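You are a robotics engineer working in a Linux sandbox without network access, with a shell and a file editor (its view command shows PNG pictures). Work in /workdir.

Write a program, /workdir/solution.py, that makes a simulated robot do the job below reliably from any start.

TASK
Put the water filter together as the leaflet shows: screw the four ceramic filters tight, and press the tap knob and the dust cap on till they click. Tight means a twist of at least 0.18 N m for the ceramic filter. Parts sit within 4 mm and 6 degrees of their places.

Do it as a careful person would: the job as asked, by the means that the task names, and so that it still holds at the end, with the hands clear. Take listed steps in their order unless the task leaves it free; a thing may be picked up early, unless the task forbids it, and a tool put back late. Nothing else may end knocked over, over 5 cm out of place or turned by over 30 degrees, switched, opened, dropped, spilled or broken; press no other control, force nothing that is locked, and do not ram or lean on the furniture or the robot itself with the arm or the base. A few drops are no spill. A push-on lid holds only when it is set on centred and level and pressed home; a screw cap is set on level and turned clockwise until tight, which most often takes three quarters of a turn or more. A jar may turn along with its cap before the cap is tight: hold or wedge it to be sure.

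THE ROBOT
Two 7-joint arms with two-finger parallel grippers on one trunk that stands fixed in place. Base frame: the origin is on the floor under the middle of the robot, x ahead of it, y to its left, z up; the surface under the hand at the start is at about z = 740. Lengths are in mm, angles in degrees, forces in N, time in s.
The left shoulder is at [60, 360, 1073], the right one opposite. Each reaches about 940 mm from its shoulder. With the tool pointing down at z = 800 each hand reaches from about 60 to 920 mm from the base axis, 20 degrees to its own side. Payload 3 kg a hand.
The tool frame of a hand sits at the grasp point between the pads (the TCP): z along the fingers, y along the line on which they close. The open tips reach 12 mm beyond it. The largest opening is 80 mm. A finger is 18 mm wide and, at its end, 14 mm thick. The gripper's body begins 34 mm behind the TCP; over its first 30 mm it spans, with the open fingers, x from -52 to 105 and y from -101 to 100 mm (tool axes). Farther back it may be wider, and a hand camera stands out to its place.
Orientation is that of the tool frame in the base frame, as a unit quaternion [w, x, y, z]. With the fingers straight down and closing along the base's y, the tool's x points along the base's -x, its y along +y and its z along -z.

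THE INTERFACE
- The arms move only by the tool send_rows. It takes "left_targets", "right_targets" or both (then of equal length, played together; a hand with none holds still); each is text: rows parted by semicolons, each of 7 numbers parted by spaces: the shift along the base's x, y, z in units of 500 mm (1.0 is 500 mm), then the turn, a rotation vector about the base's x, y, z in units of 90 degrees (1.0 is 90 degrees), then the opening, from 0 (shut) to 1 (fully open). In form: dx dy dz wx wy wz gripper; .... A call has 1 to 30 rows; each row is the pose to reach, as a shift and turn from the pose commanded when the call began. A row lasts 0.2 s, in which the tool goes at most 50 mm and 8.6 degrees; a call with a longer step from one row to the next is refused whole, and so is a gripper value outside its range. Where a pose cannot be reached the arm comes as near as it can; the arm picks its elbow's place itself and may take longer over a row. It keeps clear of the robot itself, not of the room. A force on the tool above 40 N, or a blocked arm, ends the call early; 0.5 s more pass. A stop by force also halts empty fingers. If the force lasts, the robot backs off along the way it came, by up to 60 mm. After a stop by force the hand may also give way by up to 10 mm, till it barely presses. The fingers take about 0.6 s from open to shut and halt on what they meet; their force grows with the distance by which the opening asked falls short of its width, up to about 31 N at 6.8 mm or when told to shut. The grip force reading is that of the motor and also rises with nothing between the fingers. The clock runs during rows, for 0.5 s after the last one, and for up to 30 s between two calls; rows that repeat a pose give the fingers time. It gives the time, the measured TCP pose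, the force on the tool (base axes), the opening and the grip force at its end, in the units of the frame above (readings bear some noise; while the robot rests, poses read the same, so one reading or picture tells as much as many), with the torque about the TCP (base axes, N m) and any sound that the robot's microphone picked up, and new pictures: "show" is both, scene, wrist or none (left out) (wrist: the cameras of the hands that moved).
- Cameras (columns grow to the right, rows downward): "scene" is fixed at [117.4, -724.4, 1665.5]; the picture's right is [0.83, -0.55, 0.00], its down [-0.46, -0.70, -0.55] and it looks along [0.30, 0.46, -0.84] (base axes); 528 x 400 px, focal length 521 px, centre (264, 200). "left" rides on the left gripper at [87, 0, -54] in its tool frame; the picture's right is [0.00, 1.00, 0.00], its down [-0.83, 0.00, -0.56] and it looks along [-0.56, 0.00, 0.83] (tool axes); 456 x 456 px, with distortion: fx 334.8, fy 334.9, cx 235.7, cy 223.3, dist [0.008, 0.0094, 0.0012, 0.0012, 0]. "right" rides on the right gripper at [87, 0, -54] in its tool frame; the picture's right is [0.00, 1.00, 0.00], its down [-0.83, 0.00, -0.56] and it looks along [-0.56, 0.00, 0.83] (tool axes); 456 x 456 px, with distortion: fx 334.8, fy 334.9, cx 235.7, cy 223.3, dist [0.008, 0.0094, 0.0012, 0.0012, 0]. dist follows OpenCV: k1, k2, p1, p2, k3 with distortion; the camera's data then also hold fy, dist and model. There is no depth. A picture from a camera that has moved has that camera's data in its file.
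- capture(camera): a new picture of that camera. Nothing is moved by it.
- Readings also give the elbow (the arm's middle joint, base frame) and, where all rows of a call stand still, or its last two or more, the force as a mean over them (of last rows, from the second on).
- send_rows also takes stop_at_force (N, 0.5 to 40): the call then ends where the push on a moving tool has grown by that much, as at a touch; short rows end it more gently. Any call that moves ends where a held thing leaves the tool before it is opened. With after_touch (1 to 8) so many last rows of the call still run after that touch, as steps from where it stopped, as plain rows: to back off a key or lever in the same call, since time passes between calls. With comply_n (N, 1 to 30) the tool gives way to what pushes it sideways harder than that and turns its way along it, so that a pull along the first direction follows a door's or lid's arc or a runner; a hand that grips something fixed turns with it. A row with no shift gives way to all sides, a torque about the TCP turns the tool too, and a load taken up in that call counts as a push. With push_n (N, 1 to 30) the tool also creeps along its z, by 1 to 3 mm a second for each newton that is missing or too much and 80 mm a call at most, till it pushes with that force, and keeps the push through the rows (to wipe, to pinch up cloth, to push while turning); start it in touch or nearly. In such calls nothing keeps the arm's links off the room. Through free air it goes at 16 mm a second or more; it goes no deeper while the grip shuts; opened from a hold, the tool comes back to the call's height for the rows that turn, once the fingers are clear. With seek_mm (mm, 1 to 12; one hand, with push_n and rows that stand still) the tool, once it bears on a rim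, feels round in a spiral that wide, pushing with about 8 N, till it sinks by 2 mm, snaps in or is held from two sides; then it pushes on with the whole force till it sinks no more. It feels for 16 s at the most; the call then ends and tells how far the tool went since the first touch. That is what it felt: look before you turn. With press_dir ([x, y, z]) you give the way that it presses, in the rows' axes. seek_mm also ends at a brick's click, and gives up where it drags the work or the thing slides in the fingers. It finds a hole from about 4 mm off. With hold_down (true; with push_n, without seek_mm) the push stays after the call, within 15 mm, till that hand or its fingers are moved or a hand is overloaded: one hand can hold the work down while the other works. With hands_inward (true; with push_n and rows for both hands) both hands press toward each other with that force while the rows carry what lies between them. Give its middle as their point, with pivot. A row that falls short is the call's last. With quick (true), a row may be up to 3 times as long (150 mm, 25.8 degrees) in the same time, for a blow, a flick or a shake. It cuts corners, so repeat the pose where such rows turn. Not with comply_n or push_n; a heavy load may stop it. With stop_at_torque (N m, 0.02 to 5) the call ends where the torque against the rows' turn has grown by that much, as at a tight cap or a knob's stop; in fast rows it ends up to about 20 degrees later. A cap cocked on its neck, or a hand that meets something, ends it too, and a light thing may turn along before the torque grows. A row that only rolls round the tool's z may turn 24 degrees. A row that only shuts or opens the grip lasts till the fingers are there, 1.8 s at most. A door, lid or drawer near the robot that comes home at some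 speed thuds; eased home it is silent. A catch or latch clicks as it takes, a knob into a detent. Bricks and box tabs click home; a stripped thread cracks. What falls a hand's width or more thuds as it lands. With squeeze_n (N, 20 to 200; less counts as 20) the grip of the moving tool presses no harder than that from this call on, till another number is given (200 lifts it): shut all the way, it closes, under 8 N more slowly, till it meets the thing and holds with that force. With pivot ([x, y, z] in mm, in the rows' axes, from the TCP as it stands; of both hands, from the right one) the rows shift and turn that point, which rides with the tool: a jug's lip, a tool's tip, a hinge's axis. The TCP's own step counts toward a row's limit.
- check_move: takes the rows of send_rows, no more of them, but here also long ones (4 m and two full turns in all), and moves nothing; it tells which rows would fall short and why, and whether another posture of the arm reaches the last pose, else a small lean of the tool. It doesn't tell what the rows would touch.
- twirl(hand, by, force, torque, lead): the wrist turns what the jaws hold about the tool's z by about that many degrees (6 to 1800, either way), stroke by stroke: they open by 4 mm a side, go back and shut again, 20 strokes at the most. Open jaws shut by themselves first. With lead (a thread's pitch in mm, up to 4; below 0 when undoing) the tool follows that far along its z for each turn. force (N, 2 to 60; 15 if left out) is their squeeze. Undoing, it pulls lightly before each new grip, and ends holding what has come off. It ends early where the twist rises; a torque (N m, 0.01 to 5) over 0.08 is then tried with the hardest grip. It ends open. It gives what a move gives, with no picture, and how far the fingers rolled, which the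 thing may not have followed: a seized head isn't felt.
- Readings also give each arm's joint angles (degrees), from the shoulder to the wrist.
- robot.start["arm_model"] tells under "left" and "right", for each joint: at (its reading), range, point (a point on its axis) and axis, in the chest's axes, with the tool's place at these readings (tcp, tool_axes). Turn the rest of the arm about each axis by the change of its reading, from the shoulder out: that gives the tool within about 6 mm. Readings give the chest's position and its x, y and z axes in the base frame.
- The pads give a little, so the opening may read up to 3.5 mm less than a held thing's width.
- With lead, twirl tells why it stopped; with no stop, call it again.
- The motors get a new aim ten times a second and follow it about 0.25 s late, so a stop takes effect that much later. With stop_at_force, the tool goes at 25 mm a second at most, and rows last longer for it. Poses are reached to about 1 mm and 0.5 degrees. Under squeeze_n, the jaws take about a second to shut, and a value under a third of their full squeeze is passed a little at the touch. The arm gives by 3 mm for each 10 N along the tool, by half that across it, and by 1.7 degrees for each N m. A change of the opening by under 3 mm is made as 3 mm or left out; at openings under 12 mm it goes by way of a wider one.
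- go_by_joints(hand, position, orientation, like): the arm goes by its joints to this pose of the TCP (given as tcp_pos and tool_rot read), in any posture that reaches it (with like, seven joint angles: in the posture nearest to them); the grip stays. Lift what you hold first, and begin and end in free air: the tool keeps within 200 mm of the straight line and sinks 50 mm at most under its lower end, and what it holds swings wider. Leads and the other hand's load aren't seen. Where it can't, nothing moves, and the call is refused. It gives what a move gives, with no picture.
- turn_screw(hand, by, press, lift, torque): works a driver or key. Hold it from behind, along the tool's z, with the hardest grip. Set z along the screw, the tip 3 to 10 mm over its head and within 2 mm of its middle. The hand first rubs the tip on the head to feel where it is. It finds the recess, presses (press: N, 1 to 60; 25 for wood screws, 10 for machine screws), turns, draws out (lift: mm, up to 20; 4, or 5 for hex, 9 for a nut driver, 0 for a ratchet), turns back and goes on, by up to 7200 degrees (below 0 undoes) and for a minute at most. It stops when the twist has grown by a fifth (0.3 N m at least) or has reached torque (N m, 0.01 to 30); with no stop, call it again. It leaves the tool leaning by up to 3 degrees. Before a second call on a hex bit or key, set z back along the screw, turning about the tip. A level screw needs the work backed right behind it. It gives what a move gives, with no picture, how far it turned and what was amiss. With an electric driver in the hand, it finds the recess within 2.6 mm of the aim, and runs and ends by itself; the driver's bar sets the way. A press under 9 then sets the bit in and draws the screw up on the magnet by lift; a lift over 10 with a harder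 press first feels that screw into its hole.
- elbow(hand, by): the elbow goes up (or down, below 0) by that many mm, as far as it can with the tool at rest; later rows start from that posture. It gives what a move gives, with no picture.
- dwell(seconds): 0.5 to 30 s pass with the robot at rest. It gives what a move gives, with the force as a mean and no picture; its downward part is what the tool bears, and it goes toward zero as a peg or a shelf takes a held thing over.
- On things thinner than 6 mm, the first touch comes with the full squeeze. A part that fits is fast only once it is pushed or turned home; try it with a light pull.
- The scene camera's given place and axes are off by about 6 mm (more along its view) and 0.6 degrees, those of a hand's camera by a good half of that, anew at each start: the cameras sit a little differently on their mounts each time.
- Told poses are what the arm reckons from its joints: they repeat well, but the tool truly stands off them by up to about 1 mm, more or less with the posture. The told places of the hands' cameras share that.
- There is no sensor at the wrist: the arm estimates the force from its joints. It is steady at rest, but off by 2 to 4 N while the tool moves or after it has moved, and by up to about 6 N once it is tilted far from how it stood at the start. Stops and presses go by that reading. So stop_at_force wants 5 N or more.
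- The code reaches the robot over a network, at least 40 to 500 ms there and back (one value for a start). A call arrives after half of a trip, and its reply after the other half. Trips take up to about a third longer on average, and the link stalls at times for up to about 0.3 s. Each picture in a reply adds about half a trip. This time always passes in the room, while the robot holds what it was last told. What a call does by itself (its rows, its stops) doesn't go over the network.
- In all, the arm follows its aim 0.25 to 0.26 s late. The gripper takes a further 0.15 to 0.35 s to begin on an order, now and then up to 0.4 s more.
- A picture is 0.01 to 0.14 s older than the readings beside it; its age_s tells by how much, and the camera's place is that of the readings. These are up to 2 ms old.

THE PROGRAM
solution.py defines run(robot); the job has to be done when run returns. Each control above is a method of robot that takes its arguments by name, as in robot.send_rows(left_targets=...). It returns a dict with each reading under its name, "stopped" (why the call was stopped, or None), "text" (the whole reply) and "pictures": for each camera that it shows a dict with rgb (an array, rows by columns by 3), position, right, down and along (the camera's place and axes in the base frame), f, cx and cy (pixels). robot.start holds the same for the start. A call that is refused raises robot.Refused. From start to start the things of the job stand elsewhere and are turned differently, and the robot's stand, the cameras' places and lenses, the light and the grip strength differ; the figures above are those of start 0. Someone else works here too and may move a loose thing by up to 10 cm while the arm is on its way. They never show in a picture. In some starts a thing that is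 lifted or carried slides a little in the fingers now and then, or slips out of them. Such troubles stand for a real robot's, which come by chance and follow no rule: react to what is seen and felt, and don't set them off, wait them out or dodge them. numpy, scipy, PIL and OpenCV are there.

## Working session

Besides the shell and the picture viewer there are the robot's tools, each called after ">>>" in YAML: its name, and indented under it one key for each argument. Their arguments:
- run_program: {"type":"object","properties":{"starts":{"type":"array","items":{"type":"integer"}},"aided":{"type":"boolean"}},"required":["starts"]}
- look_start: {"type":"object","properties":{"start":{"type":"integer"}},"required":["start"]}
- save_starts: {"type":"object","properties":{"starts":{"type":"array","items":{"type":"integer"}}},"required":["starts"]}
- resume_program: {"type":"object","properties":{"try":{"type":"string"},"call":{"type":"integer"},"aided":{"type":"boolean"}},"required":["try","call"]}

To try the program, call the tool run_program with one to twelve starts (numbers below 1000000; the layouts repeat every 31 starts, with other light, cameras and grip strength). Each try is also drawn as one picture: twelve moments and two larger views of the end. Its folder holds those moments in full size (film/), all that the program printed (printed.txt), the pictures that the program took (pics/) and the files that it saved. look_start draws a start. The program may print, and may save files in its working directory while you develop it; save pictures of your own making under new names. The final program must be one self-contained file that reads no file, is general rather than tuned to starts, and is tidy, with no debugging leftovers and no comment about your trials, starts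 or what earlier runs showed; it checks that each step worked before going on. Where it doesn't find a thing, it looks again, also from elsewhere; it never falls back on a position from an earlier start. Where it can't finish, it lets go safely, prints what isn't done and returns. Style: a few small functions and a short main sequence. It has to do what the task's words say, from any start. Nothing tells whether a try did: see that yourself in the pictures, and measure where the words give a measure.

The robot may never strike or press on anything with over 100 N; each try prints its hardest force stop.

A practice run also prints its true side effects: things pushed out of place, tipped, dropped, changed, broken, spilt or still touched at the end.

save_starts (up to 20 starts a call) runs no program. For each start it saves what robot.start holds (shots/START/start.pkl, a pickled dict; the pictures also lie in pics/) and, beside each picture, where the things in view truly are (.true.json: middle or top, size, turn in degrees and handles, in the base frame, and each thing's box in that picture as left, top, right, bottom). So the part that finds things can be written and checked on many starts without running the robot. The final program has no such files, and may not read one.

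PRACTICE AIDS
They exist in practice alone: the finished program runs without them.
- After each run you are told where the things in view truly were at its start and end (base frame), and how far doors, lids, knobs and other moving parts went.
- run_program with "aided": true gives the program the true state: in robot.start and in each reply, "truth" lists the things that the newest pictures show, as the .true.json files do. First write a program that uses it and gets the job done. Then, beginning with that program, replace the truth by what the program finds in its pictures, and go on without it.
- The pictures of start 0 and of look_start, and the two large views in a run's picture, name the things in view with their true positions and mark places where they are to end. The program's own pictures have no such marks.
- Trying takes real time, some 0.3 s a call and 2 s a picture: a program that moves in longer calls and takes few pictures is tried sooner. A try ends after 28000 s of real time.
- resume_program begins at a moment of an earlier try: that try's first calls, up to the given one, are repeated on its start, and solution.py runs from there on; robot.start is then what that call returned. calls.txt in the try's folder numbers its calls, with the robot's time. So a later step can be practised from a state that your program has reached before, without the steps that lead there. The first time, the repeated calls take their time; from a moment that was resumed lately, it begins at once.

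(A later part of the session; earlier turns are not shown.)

```bash
cd /workdir && cat src/i_steps.py
```

```text
# ---------------------------------------------------------------- the steps

SOFT = ("washer", "plug")
WIDE = ("plate", "lid")  # these hide their seat from the hand that holds them
PROUD = {"knob": 3, "cap": 5, "filter": 6}  # how far these stand out till they are pressed or screwed home
PITCH = 2
FEELERS = [np.zeros(3)] * 2 + [radius * turn(Z, yaw) @ X for radius, step in ((1.5, 60), (3, 40)) for yaw in range(0, 360, step)]


def check_grasp(arm, view):
    """Measures how the held part sits between the fingers. Most likely it has at most slid down a little."""
    part, downward = arm.held, arm.tool @ pose(rotation=turn(Y, heading(-arm.tool[2, [2, 0]])))
    part.T = arm.tool @ arm.grasp
    score = refine(part, [view], arm.scene.things(), downward, part.T, [0.3, 0.5, 2, 0.3, 0.3, 0.3], [2, 0.7, 6, 2, 10, 1], 8, 0.2)
    log("grasp", part.kind, score, difference(arm.grasp, inverse(arm.tool) @ part.T).round(1), "opening", arm.opening)
    if score < 0.25 or not arm.gripping:
        raise Trouble(f"the {part.kind} is not in the hand as it should be")
    arm.grasp = inverse(arm.tool) @ part.T


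def locate(arm, base, views):
    if not arm.scene.locate(base, views, *[arm.held] * bool(arm.held)):
        raise Trouble(f"the {base.kind} is not where it was")


def two_views(arm):
    """A view from here and one from farther back."""
    near = arm.view()
    arm.slide(backed(arm.tool, 45))
    return [near, arm.view()]


def preview(plan, seat):
    """Locates the seat with the empty hand, from where it is going to hover."""
    arm = plan.arm
    put = put_plan(arm, plan.part, plan.grip, plan.width, seat)
    if put and put.final:
        arm.grip(80)
        arm.travel(pose(put.hover * Z) @ put.target @ plan.grip, put.q)
        locate(arm, base_of(arm.scene, seat), two_views(arm))


def pick(plan):
    """Takes the part, looking at it again on the way, and lifts it."""
    arm, part, views = plan.arm, plan.part, []
    arm.grip(plan.opening)
    arm.travel(backed(part.T @ plan.grip, plan.look), plan.q)
    for distance, step in ((30, 25), (0, 4)):
        views.append(arm.view())
        before = part.T
        score = arm.scene.settle(part, views, snap=False)
        log("look", part.kind, score, grade(part, views[-1:], arm.scene.things(part)), difference(before, part.T).round(1))
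        if score < 0.35 or grade(part, views[-1:], arm.scene.things(part)) < 0.2:
            raise Trouble(f"the {part.kind} is not where it was")
        goal = backed(part.T @ plan.grip, distance)
        arm.slide(goal, step, stop_at_force=10)
        if np.linalg.norm(difference(arm.tool, goal)[:3]) > 3:
            raise Trouble(f"the hand did not get to the {part.kind}")
    miss = carry(inverse(arm.tool), goal[:3, 3]) * (1, 0, 1)
    if arm.grip(plan.width - 3 if part.kind in SOFT else 0)["stopped"] or not arm.gripping:
        raise Trouble(f"the fingers did not get hold of the {part.kind}")
    log("gripped", arm.opening, plan.width, miss.round(1))
    arm.scene.loose.remove(part)
    arm.held, arm.grasp = part, pose(miss) @ inverse(plan.grip)
    arm.slide(moved(arm.tool, 45 * Z), 10)
    check_grasp(arm, arm.view())


def release(arm):
    """Opens the fingers a little and draws them back."""
    arm.held = None
    arm.ease()
    arm.grip(min(arm.opening + 10, 80))
    arm.slide(backed(arm.tool, 45), 10, stop_at_force=20)


def set_down(arm, put):
    """Sets the held part on the mat."""
    part = arm.held
    arm.travel(arm.carrying(put.target, put.hover), put.q)
    with contextlib.suppress(Trouble):
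        check_grasp(arm, arm.view())
    arm.slide(arm.carrying(put.target, -2), 4, stop_at_force=8)
    log("down", difference(put.target, part.T).round(1))
    release(arm)
    part.T = put.target
    arm.scene.loose.append(part)


def lower(arm, target, deep):
    """Lowers the held part to less than deep above the target, feeling round for the way in where it meets a rim."""
    for shift in FEELERS:
        aim = pose(shift) @ target
        arm.slide(arm.carrying(aim, arm.held.T[2, 3] - aim[2, 3]))
        arm.slide(arm.carrying(aim, -1.5), 2, stop_at_force=10)
        log("down", difference(target, arm.held.T).round(1), arm.push)
        if arm.held.T[2, 3] - target[2, 3] < deep:
            return
        arm.slide(moved(arm.tool, 4 * Z))
    raise Trouble(f"the {arm.held.kind} does not go into its seat")


def press(arm, forces=(26,)):
    """Presses down, with one force after the other, till there is a click."""
    for force in forces:
        if not arm.clicked:
            arm.slide(moved(arm.tool, -15 * Z), 1, stop_at_force=force)
            arm.ease()
    return arm.clicked


def poke(arm, part):
    """Presses on the middle of the part's top with the lowest edge of the shut fingers till it clicks."""
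    top = carry(part.T, part.shape.height * Z)
    edge = arm.tool[:3, :3] @ [np.clip(-90 * arm.tool[2, 0], -8, 8), 0, 12]
    arm.grip(0)
    for height in (20, 2):
        arm.slide(pose(top + height * Z - edge, arm.tool[:3, :3]), 10, stop_at_force=10)
    press(arm, (26, 32, 38))
    arm.slide(moved(arm.tool, 20 * Z))
    return arm.clicked


def regrip(arm, position):
    """Opens the fingers, turns them back as far as the wrist allows and shuts them at that position."""
    arm.ease()
    arm.grip(38)
    arm.slide(pose(position, arm.tool[:3, :3]))
    arm.roll(-np.clip(arm.q[6] + 150, 1, 260), 22)
    arm.grip(0)


def screw(arm, place):
    """Screws the held filter tight, stroke by stroke. The push keeps the plate and the tank from turning along."""
    arm.held, middle, snug, turned = None, arm.tool[:2, 3], False, 0
    for stroke in range(24):
        if not stroke or arm.q[6] > 50:
            regrip(arm, [*middle, place[2, 3] + 77 + max(PROUD["filter"] - turned * PITCH / 360, 0)])
        start, (sweep, step, twist) = arm.q[6], (28, 1.5, 0.35) if snug else (np.clip(90 - arm.q[6], 10, 240), 9, 0.26)
        arm.rows(np.zeros((5, 6)), push_n=28)
        stopped = arm.roll(sweep, step, push_n=28, stop_at_torque=twist)["stopped"]
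        turned += arm.q[6] - start
        log("stroke", turned, arm.tool[:3, 3].round(1), arm.opening, arm.q.round())
        if snug and stopped and turned > 600:
            arm.rows(np.zeros((5, 6)), push_n=30)
            arm.roll(6, 1.5, push_n=30)
            return True
        snug = bool(stopped)
    return False


def inspect(arm, part, seat, place):
    """Checks by sight that the part has come to rest in its seat."""
    score = refine(part, two_views(arm), arm.scene.things(), pose(part.middle), place, [1.5, 1.5, 0.3, 0.1, 0.1, 2], [3, 3, 6, 8, 8, 3])
    log("inspect", part.kind, score, difference(place, part.T).round(1))
    off = part.T[:3, 3] - place[:3, 3]
    if score < 0.25 or np.hypot(*off[:2]) > 3.5 or off[2] > 3 + PROUD.get(part.kind, 0) or angle(part.axis, Z) > 5:
        arm.scene.loose.append(part)
        raise Trouble(f"the {part.kind} does not sit in its seat")


def insert(arm, seat, put):
    """Brings the held part into its seat and makes it fast there."""
    scene, part, base = arm.scene, arm.held, base_of(arm.scene, seat)
    relative = inverse(base.T) @ put.target
    arm.travel(arm.carrying(put.target, put.hover), put.q)
    views = []
    for _ in range(2):
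        views.append(arm.view())
        check_grasp(arm, views[-1])
        if part.kind not in WIDE:
            locate(arm, base, views)
        arm.slide(arm.carrying(base.T @ relative, seat.entry), 10, stop_at_force=10)
    arm.clicked = False
    place = base.T @ relative
    lower(arm, place, (seat.entry - 6 + PROUD.get(part.kind, 0)) / 2)
    fast = part.kind in PROUD and (screw(arm, place) if part.kind == "filter" else press(arm))
    release(arm)
    if not fast:
        inspect(arm, part, seat, place)
        if part.kind in PROUD and (part.kind == "filter" or not poke(arm, part)):
            scene.flaws.append(f"the {part.kind} is not fast")
    part.T = place
    scene.stack.append(part)


def mount(arms, seat):
    """Fills the seat, by way of a spot on the mat if the part has to be stood up or gripped anew."""
    scene = arms[0].scene
    for _ in range(4):
        plan = choose(arms, [part for part in scene.loose if part.kind == seat.kind], seat)
        arm = plan.arm
        arm.other.park()
        if seat.kind in WIDE:
            preview(plan, seat)
        pick(plan)
        put = put_plan(arm, arm.held, inverse(arm.grasp), arm.opening, seat)
        if not put:
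            raise Trouble(f"there is no place for the {seat.kind} as it is held")
        log("put", put.cost, put.final, put.target[:3, 3].round(), put.q.round())
        if put.final:
            return insert(arm, seat, put)
        set_down(arm, put)
    raise Trouble(f"no grip brings the {seat.kind} to its seat")


# ---------------------------------------------------------------- getting over trouble

def let_go(arm):
    """Sets down what the hand still holds, or else draws it back."""
    part, arm.held = arm.held, None
    arm.grip(arm.asked)
    if not (part and arm.gripping):
        return release(arm)
    arm.held = part
    arm.slide(moved(arm.tool, 45 * Z), 10, stop_at_force=20)
    put = put_plan(arm, part, inverse(arm.grasp), arm.opening, None)
    if not put:
        raise Trouble(f"the {part.kind} cannot be set down")
    set_down(arm, put)


def recover(arms, seat):
    """Empties the hands and looks again: first round the place of the trouble, then all over the table."""
    scene, hunches = arms[0].scene, [Part(seat.kind, place_of(arms[0].scene, seat))]
    for arm in [arm for arm in arms if not arm.parked]:
        spot = scene.floor(arm.tool[None, :2, 3])[0]
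        let_go(arm)
        looker = max(arms, key=lambda arm: arm.sign * spot[1])
        aims = [(spot, 330, ASIDE[scene.mishaps] + azimuth, elevation) for azimuth, elevation in ((-60, 62), (0, 82), (60, 62))]
        scene.update(look_round(looker, aims), hunches)
    if scene.mishaps > 2 or all(part.kind != seat.kind for part in scene.loose):
        scene.update(sweep(arms), hunches)


def persist(arms, step, *arguments):
    """Tries a step several times."""
    scene = arms[0].scene
    for scene.mishaps in range(len(ASIDE)):
        try:
            if scene.mishaps and arguments:
                recover(arms, *arguments)
            return step(arms, *arguments)
        except Trouble as trouble:
            print("Trouble:", trouble)
            log("TROUBLE", trouble)
    raise Trouble("too much trouble with one step")


def run(robot):
    scene = Scene()
    arms = Arm(robot, "right", scene), Arm(robot, "left", scene)
    arms[0].other, arms[1].other = arms[1], arms[0]
    try:
        persist(arms, survey)
        for seat in SEATS:
            persist(arms, mount, seat)
    except Trouble as trouble:
        scene.flaws.append(f"{trouble}; not mounted: " + ", ".join(seat.kind for seat in SEATS[max(len(scene.stack) - 1, 0):]))
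    for arm in sorted(arms, key=lambda arm: arm.parked):
        try:
            if arm.held or not arm.parked:
                let_go(arm)
            arm.park()
        except Trouble as trouble:
            scene.flaws.append(str(trouble))
    print("Not done: " + "; ".join(scene.flaws) if scene.flaws else "The water filter is put together.")
```

```bash
cd /workdir && cat src/c_vision.py src/d_arm.py
```

```text
# ---------------------------------------------------------------- seeing

# In the frame of a hand's camera as it should sit: the TCP, and the point midway between the two pads.
TCP, PADS = np.array([0, 42.2, 92.7]), np.array([0, 39.1, 92.2])
PAD_SPACING = 88


def box_corners(xs, ys, zs):
    return np.array(list(itertools.product(xs, ys, zs)), float)


def camera_pose(picture):
    axes = np.transpose([picture["right"], picture["down"], picture["along"]])
    return pose(picture["position"], Rotation.from_matrix(axes).as_matrix())


def some(count, *arrays):
    """At most so many rows of the arrays, evenly picked."""
    picked = np.unique(np.linspace(0, len(arrays[0]) - 1, min(count, len(arrays[0]))).astype(int))
    return [array[picked] for array in arrays]


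class Camera:
    """A hand's camera: where it sees the pads, how it is tilted on its mount, and the gains that give
    the bright table its usual colour."""

    def __init__(self, picture):
        pixels = picture["rgb"].reshape(-1, 3).astype(float)
        bright = pixels[pixels.sum(1) >= np.percentile(pixels.sum(1), 75)]
        self.pads, self.tilt, self.gains = PADS, np.zeros(3), np.float32([167, 165, 152] / np.median(bright, axis=0))

    def find_pads(self, views):
        """Finds the black pads of the wide open fingers, which all the views show in the same place."""
        brightness = np.percentile([view.image.mean(2) for view in views], 75, axis=0)
        slopes = (np.dstack(np.indices(brightness.shape)[::-1]) - views[0].centre) / views[0].focal
        found = []
        for x, y, z in PADS + np.outer([-0.5, 0.5], PAD_SPACING * X):
            near = np.linalg.norm(slopes - (x / z, y / z), axis=2) < 0.22
            labels = ndimage.label(near & (brightness < 1.8 * np.percentile(brightness[near], 12)))[0]
            found.append(slopes[ndimage.binary_fill_holes(labels == np.bincount(labels[labels > 0]).argmax())].mean(0))
        self.pads = np.r_[np.mean(found, axis=0), 1] * PAD_SPACING / np.linalg.norm(found[1] - found[0])


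class View:
    """A picture from a hand's camera, freed of distortion and colour cast."""

    def __init__(self, picture, camera, tool, opening):
        self.camera, self.told = camera, camera_pose(picture)
        self.focal = np.array([picture["f"], picture.get("fy", picture["f"])])
        self.centre = np.array([picture["cx"], picture["cy"]])
        lens = np.array([[self.focal[0], 0, self.centre[0]], [0, self.focal[1], self.centre[1]], [0, 0, 1]])
        self.size = picture["rgb"].shape[1::-1]
        maps = cv2.initUndistortRectifyMap(lens, np.array(picture.get("dist", [0] * 5), float), None, lens, self.size, cv2.CV_32F)
        sharp = cv2.remap(picture["rgb"] * camera.gains, *maps, cv2.INTER_CUBIC, borderMode=cv2.BORDER_REPLICATE)
        self.image = cv2.GaussianBlur(np.maximum(sharp, 0), (0, 0), 0.6)
        self.free = np.zeros(self.size[::-1], np.uint8)
        self.free[4:-4, 4:-4] = 1
        for side in (-1, 1):
            tip = box_corners((-11, 11), side * (opening / 2 + np.array([-1.5, 16])), (-11, 14))
            root = box_corners((-12, 12), side * (opening / 2 + np.array([5, 29])), (-40, -22))
            corners = self.project(carry(tool, np.r_[tip, root]))
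            cv2.fillConvexPoly(self.free, cv2.convexHull(corners.round().astype(np.int32)), 0)

    @property
    def axes(self):
        return self.told[:3, :3] @ turn(self.camera.tilt, 1)

    @property
    def eye(self):
        return carry(self.told, PADS) - self.axes @ self.camera.pads

    @cached_property
    def colours(self):
        """For each colour, how well each pixel matches it."""
        smooth = cv2.GaussianBlur(self.image, (0, 0), 1.2)
        red, green, blue = np.moveaxis(np.log(smooth + 8), 2, 0)
        values = np.dstack([red - green, blue - green, smooth.mean(2)])
        return np.float16([1 / (1 + (((values - c[:3]) / c[3:]) ** 2).sum(2) ** 4) for c in np.float32(list(COLOURS.values()))])

    @cached_property
    def nearby_edges(self):
        """For each of eight directions, whether an edge across it lies near each pixel."""
        smooth = cv2.GaussianBlur(self.image, (0, 0), 0.9)
        down, right = np.gradient(smooth, axis=(0, 1))
        slopes = np.array([np.linalg.norm(np.cos(a) * right + np.sin(a) * down, axis=2) for a in np.arange(8) * np.pi / 8])
        strength = np.clip(slopes / (smooth.mean(2) + 40) / 0.05 - 0.3, 0, 1) * (slopes / (slopes.max(0) + 1e-6)) ** 6
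        near = np.array([cv2.blur(cv2.dilate(np.float32(layer), np.ones((3, 3))), (3, 3)) for layer in strength])
        return np.float16(np.maximum(near - 0.5 * np.roll(near, 4, 0), 0))

    def hints(self, shape, points):
        """Whether a telling colour of the shape and an edge are seen within its radius of each point."""
        reach = shape.radius * self.focal[0] / np.linalg.norm(points - self.eye, axis=1) + 3
        marks = self.colours[shape.telling].max(0) > 0.6, self.nearby_edges.max(0) > 0.5
        return np.all([cv2.distanceTransform(np.uint8(~mark), cv2.DIST_L2, 3)[self.cells(points)] < reach for mark in marks], axis=0)

    def project(self, points):
        local = (points - self.eye) @ self.axes
        return local[..., :2] / np.maximum(local[..., 2:], 1) * self.focal + self.centre

    def rays(self, pixels):
        return unit(np.c_[(pixels - self.centre) / self.focal, np.ones(len(pixels))]) @ self.axes.T

    def cells(self, points):
        """The rows and columns at which the points are seen."""
        column, row = np.moveaxis(np.clip(self.project(points) + 0.5, 0, np.subtract(self.size, 1)).astype(int), -1, 0)
        return row, column

    def sees(self, points, things):
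        seen = self.free[self.cells(points)] > 0
        for thing in things:
            seen[seen] = ~thing.hides(points[seen], self.eye)
        return seen

    def outline(self, part, step):
        """The part's outline, as far as it does not hide it itself: points, the directions across it
        in the picture, and weights."""
        eye = carry(inverse(part.T), self.eye)
        points, tangents, normals, weights = part.shape.outline(eye, step)
        seen = ~part.shape.hides(points + 0.15 * normals, eye)
        points, ahead = carry(part.T, (points + 0.02 * normals)[seen]), carry(part.T, (points + 0.02 * normals + 0.1 * tangents)[seen])
        return points, unit(self.project(ahead) - self.project(points))[:, ::-1] * [1, -1], weights[seen]

    def skin(self, part, count):
        """Points of the part's surface that face the camera, and their colours' numbers."""
        shape, eye = part.shape, carry(inverse(part.T), self.eye)
        facing = ((unit(eye - shape.skin) * shape.normals).sum(1) > 0.4) & (shape.colours >= 0)
        points, colours = some(3 * count, (shape.skin + 0.3 * shape.normals)[facing], shape.colours[facing])
        seen = ~shape.hides(points, eye)
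        return some(count, carry(part.T, points[seen]), colours[seen])

    def edges(self, part, others, window):
        """For the part's visible outline: its points, their directions across it in the picture, the
        offsets to the nearest clear edge along these, the points' weights and those edges' strength."""
        step = np.clip(np.linalg.norm(part.middle - self.eye) / 100, 1.2, 4) * (1.5 if part.shape.radius > 50 else 1)
        points, across, weights = self.outline(part, step)
        seen = self.sees(points + unit(self.eye - points), others)
        points, across, weights = points[seen], across[seen], weights[seen]
        if not len(points):
            return points, across, *np.zeros((3, 0))
        pixels, along = self.project(points), across[:, ::-1] * [1, -1]
        offsets = np.arange(-window - 1, window + 1.1, 0.5)
        lines = [np.float32(pixels[:, None] + side * along[:, None] + offsets[:, None] * across[:, None]) for side in (-1.3, 0, 1.3)]
        profile = sum(cv2.remap(self.image, line, None, cv2.INTER_CUBIC) for line in lines) / 3
        slope = np.linalg.norm(profile[:, 2:] - profile[:, :-2], axis=2)
        left, middle, right = slope[:, :-2], slope[:, 1:-1], slope[:, 2:]
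        contrast = middle / (profile[:, 2:-2].mean(2) + 40)
        strength = np.clip(contrast / 0.08 - 0.25, 0, 1) * (middle >= np.maximum(left, right))
        merit = (strength + np.minimum(contrast, 0.4) * (strength > 0)) * np.exp(-(offsets[2:-2] / window) ** 2)
        best = np.arange(len(points)), merit.argmax(1)
        fraction = 0.25 * (left[best] - right[best]) / np.minimum(left[best] - 2 * middle[best] + right[best], -1e-6)
        return points, across, offsets[2:-2][best[1]] + np.clip(fraction, -0.5, 0.5), weights, strength[best]


def fit(part, frame, slack, views, others, windows, guess=np.zeros(6), calibrate=False):
    """Moves the part, first by the guess, then till its outline lies on the pictures' edges. slack tells how far it
    is expected to shift along and turn about the frame's axes. With calibrate, the camera's tilt is fitted too.
    The part may look a little stouter or slimmer than its shape."""
    start, camera = inverse(frame) @ part.T, views[0].camera
    slack, state = np.r_[slack, 0.4, 0.4, 0.4, 0.01], np.r_[guess, camera.tilt * calibrate, 0]
    part.T = frame @ moved(pose(), state[:3], state[3:6]) @ start
    for window in windows:
        rows, offsets, weights = [], [], []
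        for view in views:
            points, across, offset, weight, strength = view.edges(part, others, window)
            local, pull = (points - view.eye) @ view.axes, across * view.focal
            pull = np.c_[pull, -(pull * local[:, :2]).sum(1) / local[:, 2]] / local[:, 2:]
            lever, in_frame = carry(inverse(frame), points) - state[:3], pull @ view.axes.T @ frame[:3, :3]
            stouter = (carry(inverse(part.T), points) * (pull @ view.axes.T @ part.T[:3, :3]))[:, :2].sum(1)
            rows.append(np.c_[in_frame, np.radians(np.c_[np.cross(lever, in_frame), np.cross(pull, local - camera.pads) * calibrate]), stouter])
            offsets.append(offset)
            weights.append(weight * strength)
        J, offset, weight = np.concatenate(rows), np.concatenate(offsets), np.concatenate(weights)
        change = np.zeros(10)
        for width in (1, 0.6, 0.4, 0.3, 0.3):
            trust = 0.6 * weight / max(1, window / 3) ** 2 / (1 + ((J @ change - offset) / (width * window)) ** 2) ** 2
            change = np.linalg.solve(J.T * trust @ J + np.diag(slack ** -2.0), J.T @ (trust * offset) - state / slack ** 2)
        state[:9] += change[:9]
        part.T = frame @ moved(pose(), state[:3], state[3:6]) @ start
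        if calibrate:
            camera.tilt = state[6:9].copy()


def agreement(part, views, others=()):
    """The share of the part's visible outline that lies on edges."""
    offset, weight, strength = np.concatenate([view.edges(part, others, 1.5)[2:] for view in views], axis=1)
    return (weight * strength * np.exp(-offset ** 2)).sum() / (weight.sum() + 8)


def grade(part, views, others=()):
    """The agreement, less if the part lacks its colours. Close views don't count for these, as the hand shades them."""
    matches = []
    for view in views:
        if np.linalg.norm(view.eye - part.middle) > 230:
            points, colours = view.skin(part, 60)
            matches.append(view.colours[colours, *view.cells(points)][view.sees(points, others)])
    colour = np.concatenate([*matches, np.zeros(3)]).mean() if matches else 1
    return agreement(part, views, others) * min(1, colour / 0.7)


def refine(part, views, others, frame, likely, slack, wide, tries=8, margin=0.06):
    """Fits the part near its likely pose, and more widely round its present one in case that fits better by
    the margin. Gives the grade."""
    start, results, chance = part.T, [], np.random.default_rng(0)
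    for attempt in range(2 + tries):
        part.T, room = (likely, slack) if attempt < 2 else (start, wide)
        guess = chance.normal(size=6) * room * (0.7 if attempt > 3 else 0)
        fit(part, frame, room, views, others, ((3, 2, 1.5, 1.5), (8, 5, 3, 2, 1.5))[attempt % 2], guess)
        results.append((grade(part, views, others) - margin * (attempt > 1), part.T))
        best, part.T = max(results, key=lambda result: result[0])
        if attempt and (best > 0.8 - margin or best < 0.08 and attempt > 2):
            break
    return best


def rough_grades(part, shifts, views, seen):
    """A quick grade for the part moved by each of the shifts; seen tells for each view which of them it shows."""
    edge, outline, match, skin = np.zeros((4, len(shifts)))
    for view, shown in zip(views, seen):
        shown = shown & (edge * match >= 0.13 * outline * skin - 8)
        if not shown.any():
            continue
        points, across, weights = some(48, *view.outline(part, max(5, part.shape.radius / 4)))
        directions = np.round(np.arctan2(across[:, 1], across[:, 0]) * 8 / np.pi).astype(int) % 8
        cells = view.cells(points + shifts[shown, None])
        weights = weights * view.free[cells]
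        edge[shown] += (view.nearby_edges[directions, *cells] * weights).sum(1)
        outline[shown] += weights.sum(1)
        points, colours = view.skin(part, 14)
        cells = view.cells(points + shifts[shown, None])
        match[shown] += (view.colours[colours, *cells] * view.free[cells]).sum(1)
        skin[shown] += view.free[cells].sum(1)
    return edge / (outline + 20) * match / (skin + 6)

# ---------------------------------------------------------------- the arms

def spheres(radius, xs, ys, zs):
    return [(x, y, z, radius) for x in xs for y in ys for z in zs]


DOWN = np.diag([-1.0, 1.0, -1.0])
FINGER = np.array(spheres(3, (-6, 0, 6), (3, 7, 11), (9, 3, -3, -8)) + [(0, 12, -15, 9), (0, 17, -23, 9), (0, 17, -30, 10)])
PALM = np.array(spheres(10, (-9, 9), np.linspace(-91, 91, 15), (-44,)) + spheres(22, (0,), np.linspace(-80, 80, 9), (-62, -85))
                + spheres(11, (-41,), (-7, 7), (-51, -62, -73)) + spheres(46, (0,), (0,), (-145, -185, -225))
                + [(90, 0, -61, 23), (65, 0, -73, 10), (45, 0, -83, 10), (0, -65, -122, 28), (0, 80, -112, 20)])


def hand_spheres(opening):
    finger = FINGER + [0, opening / 2, 0, 0]
    return np.r_[finger, finger * [1, -1, 1, 1], PALM]


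def placed(poses, balls):
    """The spheres (x, y, z, radius), carried by each of the poses."""
    centres = balls[:, :3] @ poses[:, :3, :3].transpose(0, 2, 1) + poses[:, None, :3, 3]
    return np.dstack([centres, np.broadcast_to(balls[:, 3], centres.shape[:2])])


class Linkage:
    """Kinematics of one arm, for many postures (joint angles in degrees) at once."""
    REST, EASY = np.array([10, 5, 0, 115, 0, 60, -45]), np.array([90, 70, 60, 70, 90, 80, 200])

    def __init__(self, start, side):
        model, chest = start["arm_model"][side], pose(start["chest position"], np.transpose(start["chest axes"]))
        self.zero, (self.low, self.high) = np.array(model["at"]), np.transpose(model["range"])
        self.points, self.axes = carry(chest, model["point"]), unit(model["axis"] @ chest[:3, :3].T)
        self.tool = chest @ pose(model["tcp"], Rotation.from_matrix(np.transpose(model["tool_axes"])).as_matrix())

    def forward(self, q):
        T, points, axes = np.tile(np.eye(4), (len(q), 1, 1)), [], []
        for point, axis, change in zip(self.points, self.axes, (q - self.zero).T):
            points.append(T[:, :3, :3] @ point + T[:, :3, 3])
            axes.append(T[:, :3, :3] @ axis)
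            T[:, :3, :3] = T[:, :3, :3] @ turn(np.outer(change, axis), 1)
            T[:, :3, 3] = points[-1] - T[:, :3, :3] @ point
        return T @ self.tool, np.stack(points, 1), np.stack(axes, 1)

    def overrun(self, q):
        """How far, in tens of degrees, each joint is into the last stretch before a limit."""
        return (np.maximum(q - self.high + 25, 0) + np.minimum(q - self.low - 25, 0)) / 10

    def strain(self, q):
        straight, flipped = np.maximum(60 - q[:, 3], 0) / 15, np.maximum(np.abs(q[:, 4]) - 80, 0) / 15
        return (((q - self.REST) / self.EASY) ** 2 + self.overrun(q) ** 2).sum(1) + straight ** 2 + flipped ** 2

    def solve(self, goals, q, relax=0, steps=14):
        """Postures near q that reach the goals, and whether they do. The first steps also relax the posture."""
        for step in range(relax + steps):
            T, points, axes = self.forward(q)
            spin = Rotation.from_matrix(goals[:, :3, :3] @ T[:, :3, :3].transpose(0, 2, 1)).as_rotvec()
            error = np.c_[(goals[:, :3, 3] - T[:, :3, 3]) / 300, spin][:, :, None]
            J = np.dstack([np.cross(axes, T[:, None, :3, 3] - points) / 300, axes]).transpose(0, 2, 1)
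            pull = -0.04 * (step < relax) * (100 * (q - self.REST) / self.EASY ** 2 + 2 * self.overrun(q))[:, :, None]
            share = J.transpose(0, 2, 1) / (1 + self.overrun(q) ** 4)[:, :, None]
            change = (pull + share @ np.linalg.solve(J @ share + 5e-4 * np.eye(6), error - J @ pull))[:, :, 0]
            change *= np.minimum(1, 0.5 / (np.abs(change).max(1, keepdims=True) + 1e-9))
            q = np.clip(q + np.degrees(change), self.low + 6, self.high - 6)
        return q, np.linalg.norm(error[:, :, 0], axis=1) < 3e-3

    def postures(self, goals):
        """For each goal, several postures that reach it, and their strain (infinite where none does)."""
        seeds = np.array([[15, 15, j3, 115, j5, 50, j7] for j3, j5 in ((0, 0), (20, -80), (-20, 80)) for j7 in (-130, 40)])
        q, reached = self.solve(np.repeat(goals, len(seeds), 0), np.tile(seeds, (len(goals), 1)), relax=24, steps=8)
        return q.reshape(len(goals), -1, 7), np.where(reached, self.strain(q), np.inf).reshape(len(goals), -1)

    def spheres(self, q):
        """Spheres that cover the forearm and the wrist."""
        _, points, axes = self.forward(q)
        elbow, wrist, across = points[:, 3], points[:, 4], axes[:, 5]
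        centres = [elbow + (wrist - elbow) * part for part in (0, 0.25, 0.5, 0.75)]
        centres += [wrist + across * 70, wrist - across * 25, wrist + across * 60 + (elbow - wrist) * 0.25]
        return np.dstack([np.stack(centres, 1), np.tile([80, 75, 65, 55, 58, 58, 55], (len(q), 1))])
```

```bash
cd /workdir && cat src/e_scene.py src/f_hand.py
```

```text
# ---------------------------------------------------------------- the scene

COUNTS = {"plate": 1, "lid": 1, "clear": 1, "filter": 4, "black": 1, "beige": 1, "cap": 1, "cup": 1, "plug": 1, "knob": 1, "washer": 4}
FLOORS = {"tank": 50, "plate": 11, "lid": 11}
LEAFLET_WIDTH = 420


def gaps(balls, things):
    """The distance of each sphere (x, y, z, radius) from the nearest of the things."""
    found = np.full(balls.shape[:-1], 99.0)
    for thing in things:
        found = np.minimum(found, thing.distance(balls[..., :3]) - balls[..., 3])
    return found


def grid(step, low=(180, -750), high=(950, 750)):
    return np.stack(np.meshgrid(*[np.arange(a, b, step) for a, b in zip(low, high)], indexing="ij"), -1).astype(float)


def find_mat(views):
    """The green mat, as a block."""
    places = np.insert(grid(3), 2, MAT, axis=2)
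    green = sum(view.colours[-1][view.cells(places)] * view.free[view.cells(places)] for view in views)
    seen = sum(view.free[view.cells(places)] for view in views)
    labels, count = ndimage.label(ndimage.binary_opening(green > 0.45 * seen, iterations=2))
    large = np.bincount(labels.ravel())[labels] * (labels > 0) > 500
    if not large.any():
        raise Trouble("the mat was not found")
    middle, size, yaw = cv2.minAreaRect(np.float32(places[large, :2]))
    return Block(pose([*middle, TABLE], turn(Z, yaw)), [size[0] / 2 + 1, size[1] / 2 + 1, MAT - TABLE])


def feature_points(views):
    """Points in space where features that match between two views meet."""
    sift, matcher, found = cv2.SIFT_create(contrastThreshold=0.02), cv2.BFMatcher(), []
    features = [sift.detectAndCompute(np.uint8(view.image.mean(2).clip(0, 255)), view.free) for view in views]
    for (a, (keys_a, marks_a)), (b, (keys_b, marks_b)) in itertools.combinations(zip(views, features), 2):
        if min(len(keys_a), len(keys_b)) < 2:
            continue
        pairs = [(keys_a[best.queryIdx].pt, keys_b[best.trainIdx].pt)
                 for best, second in matcher.knnMatch(marks_a, marks_b, k=2) if best.distance < 0.8 * second.distance]
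        pixels = np.reshape(pairs, (-1, 2, 2))
        ray_a, ray_b, base = a.rays(pixels[:, 0]), b.rays(pixels[:, 1]), b.eye - a.eye
        normal = np.cross(ray_a, ray_b)
        length = (np.cross(base, ray_b) * normal).sum(1) / ((normal ** 2).sum(1) + 1e-9)
        good = (np.abs(unit(normal) @ base) < 3) & (np.linalg.norm(normal, axis=1) > 0.15) & (length > 80) & (length < 900)
        found.extend(a.eye + (length[:, None] * ray_a)[good])
    return np.reshape(found, (-1, 3))


def find_leaflet(views, mat):
    """The leaflet's leaning board with the room behind it, as a list of at most one block."""
    points = feature_points(views)
    points = points[(points[:, 2] > MAT + 10) & (mat.distance(points * [1, 1, 0] + TABLE * Z) > 10)]
    best, chance = points[:0], np.random.default_rng(0)
    for _ in range(1500 * (len(points) > 20)):
        a, b, c = points[chance.choice(len(points), 3, replace=False)]
        normal = unit(np.cross(b - a, c - a))
        near = np.abs((points - a) @ normal) < 4
        if 0.2 < abs(normal[2]) < 0.75 and near.sum() > len(best):
            best = points[near]
    if len(best) < 20:
        return []
    normal = np.linalg.svd(best - best.mean(0), full_matrices=False)[2][2]
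    normal *= np.sign(normal[2])
    sideways = unit(np.cross(Z, normal))
    frame = pose(best.mean(0), np.c_[sideways, np.cross(normal, sideways), normal])
    across, foot = carry(inverse(frame), best)[:, 0], (TABLE - frame[2, 3]) / frame[2, 1]
    across = across[np.sort(np.abs(across[:, None] - across), axis=1)[:, 3] < 40]
    half = max(np.ptp(across) / 2 + 20, LEAFLET_WIDTH + 10 - np.ptp(across) / 2)
    return [Block(frame @ pose([(across.min() + across.max()) / 2, foot + 140, -98]), [half, 180, 100])]


def attitudes(kind):
    """The ways in which a part of this kind may rest."""
    upright = [turn(Z, yaw) for yaw in {"tank": range(0, 360, 20), "plate": range(0, 90, 15)}.get(kind, [0])]
    lying = [turn(Z, yaw) @ turn(Y, 90) for yaw in range(0, 360, 15)]
    return upright + lying * (kind in ("knob", "black", "beige", "filter", "plug"))


def resting(kind, rotation, place):
    """The pose of a part that rests with its middle above that place."""
    shape = SHAPES[kind]
    return pose([*(place - rotation @ Z * shape.height / 2)[:2], place[2] - shape.lowest(rotation)], rotation)


class Scene:
    """What is known of the table: the mat, the leaflet, the stack that is built so far and the loose parts."""

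    def __init__(self):
        self.mat, self.stack, self.loose = Block(pose([550, 0, TABLE]), [1, 1, 1]), [], []
        self.mishaps, self.flaws = 0, []
        self.fixtures = [Block(pose([600, 0, TABLE]), [400, 800, 200])]  # all the room that is not yet seen

    @property
    def ground(self):
        return [self.mat, Block(pose([600, 0, TABLE - 50]), [2000, 2000, 50])]

    def things(self, *without):
        return [thing for thing in self.fixtures + self.stack + self.loose if thing not in without]

    def floor(self, places):
        """The points under these places (x, y) on which something would come to rest."""
        points = np.insert(places, 2, MAT - 1, axis=1)
        points[:, 2] = np.where(self.mat.distance(points) < 0, MAT, TABLE)
        for part in self.stack:
            if part.kind in FLOORS:
                points[np.linalg.norm(places - part.middle[:2], axis=1) < 72, 2] = part.T[2, 3] + FLOORS[part.kind]
        return points

    def guesses(self, kind, views, count):
        """The best rough matches for a part of this kind."""
        shape, found, best = SHAPES[kind], [], []
        places = self.floor(grid(4 if shape.radius < 50 else 6).reshape(-1, 2))
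        places = places[np.all(np.abs(places - self.mat.T[:3, 3]) < np.abs(self.mat.T[:3, :3]) @ self.mat.half + (110, 260, 999), axis=1)]
        middles = places + Z * min(shape.radius, shape.height / 2)
        seen = np.array([view.sees(middles, self.things()) for view in views])
        likely = sum(shown * view.hints(shape, middles) for view, shown in zip(views, seen)) > 0.6 * seen.sum(0)
        places, seen = places[likely], seen[:, likely]
        tiles = np.unique(places // (160, 160, 40), axis=0, return_inverse=True)[1]
        for tile in np.unique(tiles):
            inside = tiles == tile
            middle = places[inside].mean(0)
            useful = np.argsort(-seen[:, inside].mean(1) * [1 + unit(view.eye - middle)[2] for view in views])[:4]
            for rotation in attitudes(kind):
                grades = rough_grades(Part(kind, resting(kind, rotation, middle)), places[inside] - middle,
                                      [views[i] for i in useful], seen[useful][:, inside])
                found += [(grades[i], places[inside][i], rotation) for i in np.argsort(-grades)[:12] if grades[i] > 0.07]
        for _, place, rotation in sorted(found, key=lambda guess: -guess[0]):
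            part = Part(kind, resting(kind, rotation, place))
            if len(best) < count and all(np.linalg.norm(part.middle - other.middle) > 25 or part.axis @ other.axis < 0 for other in best):
                best.append(part)
        return best

    def settle(self, part, views, snap=True):
        """Fits a roughly known part to the views, most likely lying or standing flat. Gives its grade.
        With snap, it is then set right down on the floor."""
        floor = self.floor(np.r_[[part.middle], part.middle + 1.2 * (carry(part.T, part.shape.skin) - part.middle)][:, :2])
        level = np.sign(part.axis[2]) * Z if abs(part.axis[2]) > 0.7 else unit(part.axis * [1, 1, 0])
        flat = resting(part.kind, aligning(part.axis, level) @ part.T[:3, :3], floor[0])
        uneven, slope = np.ptp(floor[:, 2]) > 0, 7 if max(part.shape.radius, part.shape.height) > 50 else 22
        score = refine(part, views, self.things(part), pose(part.middle), flat, [4, 4, 0.4 if snap else 1, 0.1, 0.1, 8],
                       [4, 4, 4, slope, slope, 8], 10 if uneven else 3)
        sunk = floor[:, 2].min() - part.T[2, 3] - part.shape.lowest(part.T[:3, :3])
        if snap and -3 < sunk < 5:
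            part.T = moved(part.T, sunk * Z)
        return score

    def showing(self, part, views):
        """The nearest of the views that show most of the part."""
        points = some(30, carry(part.T, part.shape.skin + 2 * part.shape.normals))[0]
        shown = [view for view in views if view.sees(points, self.things(part)).mean() > 0.6]
        return sorted(shown, key=lambda view: np.linalg.norm(view.eye - part.middle))[:4]

    def search(self, kind, views, count, hunches=()):
        """Up to so many parts of this kind that the views show and that are not yet known, the best first."""
        graded, found = [], []
        for part in self.guesses(kind, views, 2 * count + 3) + [part for part in hunches if part.kind == kind]:
            if near := self.showing(part, views):
                graded.append((self.settle(part, near), part))
        self.log = sorted(graded, key=lambda entry: -entry[0])
        for score, part in sorted(graded, key=lambda entry: -entry[0]):
            skin = carry(part.T, part.shape.skin)
            if score > (0.2 if kind == "tank" else 0.33) and all((thing.distance(skin) < -2).mean() < 0.05 for thing in self.things() + found):
                found.append(part)
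        return found[:count]

    def move_stack(self, part, T):
        """Moves the whole stack so that this part of it has the pose T."""
        change = T @ inverse(part.T)
        for member in self.stack:
            member.T = change @ member.T

    def locate(self, base, views, *held):
        """Measures where the stack stands, by one of its parts. Tells whether that part was seen."""
        seen = Part(base.kind, base.T)
        score = refine(seen, views, self.things(base) + list(held), base.T, base.T, [2, 2, 1.5, 0.01, 0.01, 1.5], [8, 8, 1.5, 0.01, 0.01, 6], 6, 0.25)
        log("base", base.kind, score, difference(base.T, seen.T).round(1))
        if score > 0.22:
            self.move_stack(base, seen.T)
        return score > 0.22

    def find_tank(self, views):
        """Looks for the tank anywhere in the views; what is built on it goes with it."""
        known, self.stack = self.stack, []
        found = self.search("tank", views, 1)
        self.stack = known or found
        if not found:
            raise Trouble("the tank was not found")
        self.move_stack(self.stack[0], pose([*found[0].T[:2, 3], MAT], turn(Z, heading(found[0].T[:, 0]))))

    def update(self, views, hunches=()):
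        """Forgets the loose parts that the views don't bear out, and looks in them for all that are missing."""
        base = [part for part in self.stack if part.kind in FLOORS][-1]
        if (near := self.showing(base, views)) and not self.locate(base, near):
            self.find_tank(views)
        for part in self.loose[:]:
            if (near := self.showing(part, views)) and self.settle(part, near) < 0.35:
                self.loose.remove(part)
        for kind, count in COUNTS.items():
            if missing := count - sum(part.kind == kind for part in self.stack + self.loose):
                self.loose += self.search(kind, views, missing, hunches)

TRUNK = Block(pose([0, 0, 900]), [105, 180, 420])


def crowding(room, least, easy):
    """A cost that is nothing for more room than easy and endless for less than least."""
    return np.where(room < least, np.inf, 6 * (np.maximum(easy - room, 0) / (easy - least)) ** 2)


class Arm:
    """One arm with its hand and camera. While it holds a part, grasp is that part's pose in the tool frame.
    The offset brings the TCP's readings into line with the places told for the camera."""

    def __init__(self, robot, side, scene):
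        self.robot, self.side, self.scene, self.sign = robot, side, scene, 1 if side == "left" else -1
        self.linkage, self.camera, self.asked = Linkage(robot.start, side), Camera(robot.start["pictures"][side]), 80
        self.berth = pose([330, 560 * self.sign, 1220], turn(Z, 30 * self.sign) @ DOWN)
        self.other = self.held = self.grasp = None
        self.clicked, self.offset, self.chance = False, np.zeros(3), np.random.default_rng(0)
        self.note(robot.start)

    def note(self, reply):
        side = self.side
        self.tool = pose(reply[side + "_tcp_pos"] + self.offset, Rotation.from_quat(np.roll(reply[side + "_tool_rot"], -1)).as_matrix())
        self.q, self.opening = np.array(reply[side + "_joint angles"]), reply[side + "_opening"]
        self.push = reply[side + "_contact_force"][2]
        self.clicked |= bool(re.search("heard:.*(snap|click)", reply["text"]))
        if self.held:
            self.held.T = self.tool @ self.grasp
            if "left the tool" in (reply["stopped"] or ""):
                raise Trouble(f"the {self.held.kind} slipped")
        return reply

    def call(self, control, **arguments):
        try:
            return self.note(getattr(self.robot, control)(**arguments))
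        except self.robot.Refused as refusal:
            raise Refusal(f"the {self.side} arm refused: {refusal}") from None

    def rows(self, changes, **options):
        text = ";".join(" ".join(f"{value:.5f}" for value in (*change / np.repeat([500, 90], 3), self.asked / 80)) for change in changes)
        return self.call("send_rows", **{self.side + "_targets": text}, **options)

    def slide(self, goal, step=25, **options):
        """Moves the tool straight to the goal, by at most step in each row."""
        change = difference(self.tool, goal)
        count = min(int(max(np.linalg.norm(change[:3]) / step, np.linalg.norm(change[3:]) / 6)) + 1, 30)
        return self.rows(np.outer(np.arange(1, count + 1) / count, change), **options)

    def grip(self, opening, **options):
        self.asked = opening
        return self.rows(np.zeros((3, 6)), **options)

    @property
    def gripping(self):
        return abs(self.opening - self.asked) > 0.5

    def ease(self):
        """Takes most of a lasting downward push off."""
        if self.push > 8:
            self.rows([np.r_[0.25 * self.push * Z, 0, 0, 0]])

    def roll(self, degrees, step, **options):
        """Turns the tool clockwise as seen from above."""
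        return self.rows(np.outer(np.linspace(0, degrees, int(abs(degrees) / step) + 2)[1:], [0, 0, 0, 0, 0, -1]), **options)

    def carrying(self, target, height):
        """The tool's pose with the held part that high above the target."""
        return pose(height * Z) @ target @ inverse(self.grasp)

    def view(self):
        picture = self.robot.capture(camera=self.side)["pictures"][self.side]
        change = carry(camera_pose(picture), TCP) - self.tool[:3, 3]
        self.offset, self.tool = self.offset + change, moved(self.tool, change)
        return View(picture, self.camera, self.tool, self.opening)

    def load(self):
        """Spheres in the tool frame that cover the hand and what it holds."""
        skin = carry(self.grasp, some(150, self.held.shape.skin)[0]) if self.held else np.zeros((0, 3))
        return np.r_[hand_spheres(self.opening), np.insert(skin, 3, 2, axis=1)]

    def bulk(self, q):
        """For each posture, spheres that roughly cover the forearm and the hand."""
        return np.concatenate([self.linkage.spheres(q), placed(self.linkage.forward(q)[0], np.array([[0, 0, -60, 115]]))], axis=1)

    def own_gaps(self, q):
        """For each posture, about how far the arm keeps from the trunk and from the other arm."""
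        own, other = self.bulk(q), self.other.bulk(self.other.q[None])[0]
        apart = np.linalg.norm(own[:, :, None, :3] - other[:, :3], axis=3) - own[:, :, None, 3] - other[:, 3]
        return np.minimum(apart.min((1, 2)), gaps(own[:, :-1], [TRUNK]).min(1))

    def rate(self, goals, starts, costs):
        """Adds to the costs of tool poses that of the best posture in which the arm slides there from the
        starts. Gives these costs and the postures at the starts."""
        totals, chosen = np.full(len(goals), np.inf), np.zeros((len(goals), 7))
        for batch in np.array_split(np.argsort(costs), len(costs) // 80 + 1):
            batch = batch[costs[batch] < totals.min() + 1]
            if not len(batch):
                break
            postures, strain = self.linkage.postures(goals[batch])
            index, variant = np.nonzero(np.isfinite(strain))
            if not len(index):
                continue
            q, strain, index = postures[index, variant], strain[index, variant], batch[index]
            q_start, reached = self.linkage.solve(starts[index], q)
            room = gaps(self.linkage.spheres(q), self.scene.things() + self.scene.ground + [TRUNK]).min(1)
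            total = (costs[index] + np.maximum(strain, self.linkage.strain(q_start)) + np.where(reached, 0, np.inf)
                     + crowding(room, 5, 40) + np.abs(q - self.q).sum(1) / 400 + 2 * self.scene.mishaps * self.chance.random(len(q)))
            for i in np.argsort(-total):
                totals[index[i]], chosen[index[i]] = total[i], q_start[i]
        return totals, chosen

    def route_cost(self, route):
        """Grows with the length of a way through these postures, the more where it runs low or near things."""
        q = np.concatenate([np.linspace(a, b, int(np.abs(b - a).max() / 2) + 2) for a, b in zip(route, route[1:])])
        balls = np.concatenate([placed(self.linkage.forward(q)[0], self.load()), self.linkage.spheres(q)], axis=1)
        room = gaps(balls, self.scene.things() + self.scene.ground).min(1)
        if room.min() < min(8, room[0] - 1, room[-1] - 1):
            return np.inf
        room = np.minimum(room, self.own_gaps(q) + 10)
        steps = np.diff(balls[:, :, :3], axis=0)
        low = np.maximum(MAT + 130 - balls[1:, :, 2].min(1), 0) / 20
        return (np.linalg.norm(steps, axis=2).max(1) * (1 + (np.maximum(50 - room[1:], 0) / 12) ** 2)
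                + np.linalg.norm(steps[:, :, :2], axis=2).max(1) * low).sum() + 60 * len(route)

    def routes(self, q, scatter):
        """Ways to the posture q: straight, or raised at the start, the middle and the end, scattered by so many degrees."""
        ends = np.repeat([self.q, (self.q + q) / 2, q], 4, axis=0)
        raised = self.linkage.forward(ends)[0]
        raised[:, 2, 3] += np.tile([40, 110, 200, 320], 3)
        starts, middles, finishes = self.linkage.solve(raised, ends + scatter * self.chance.normal(size=ends.shape))[0].reshape(3, 4, 7)
        routes = [[self.q, *a, *b, q] for a in ([], *starts[:, None]) for b in ([], *finishes[:, None])]
        return routes + [[self.q, a, middle, b, q] for a, b in zip(starts, finishes) for middle in middles[1:]]

    def travel(self, goal, q):
        """Takes the tool to the goal, in about that posture, over whatever is in the way."""
        for attempt in range(6):
            routes = self.routes(q, 6 * attempt)
            costs = [self.route_cost(route) * (1 + attempt * self.chance.random()) for route in routes]
            if np.isfinite(min(costs)):
                with contextlib.suppress(Refusal):
                    return self.follow(routes[np.argmin(costs)], goal)
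        raise Trouble(f"the {self.side} arm finds no free way")

    def follow(self, route, goal):
        stops = np.concatenate([np.linspace(a, b, int(np.abs(b - a).max() / 60) + 2)[1:] for a, b in zip(route, route[1:])])
        for tool, posture in zip([*self.linkage.forward(stops)[0][:-1], goal], stops):
            reply = self.call("go_by_joints", hand=self.side, position=(tool[:3, 3] - self.offset).tolist(), like=posture.tolist(),
                              orientation=np.roll(Rotation.from_matrix(tool[:3, :3]).as_quat(), 1).tolist())
            if reply["stopped"]:
                raise Trouble(f"the {self.side} arm was stopped: {reply['stopped']}")

    def go_near(self, goals, costs):
        """Travels to the cheapest of the tool poses that is in free air."""
        room = gaps(placed(goals, self.load()), self.scene.things() + self.scene.ground + [TRUNK]).min(1)
        costs, postures = self.rate(goals, goals, costs + crowding(room, 15, 50))
        if not np.isfinite(costs.min()):
            raise Trouble(f"the {self.side} arm cannot get there")
        self.travel(goals[costs.argmin()], postures[costs.argmin()])

    def look_at(self, point, distance, azimuth=0, elevation=70):
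        """A view of the point from about that distance, looking along about that direction."""
        changes = np.array(list(itertools.product((0, 40, 100), (0, -15, 15, -35, 35, -60, 60), (0, -10, 10, -20, -30))))
        goals = []
        for far, aside, down in changes + (distance, azimuth, elevation):
            looking, hand = turn(Z, aside) @ turn(Y, down) @ X, turn(Z, aside) @ turn(Y, down - 56) @ DOWN
            goals.append(pose(point - far * looking - hand @ [87, 0, -54], hand))
        self.go_near(np.array(goals), np.abs(changes) @ [0.04, 0.08, 0.15])
        return self.view()

    @property
    def parked(self):
        return np.linalg.norm(self.tool[:3, 3] - self.berth[:3, 3]) < 20

    def park(self):
        """Goes out of the other arm's way."""
        if not self.parked:
            self.go_near(self.berth[None], np.zeros(1))
```

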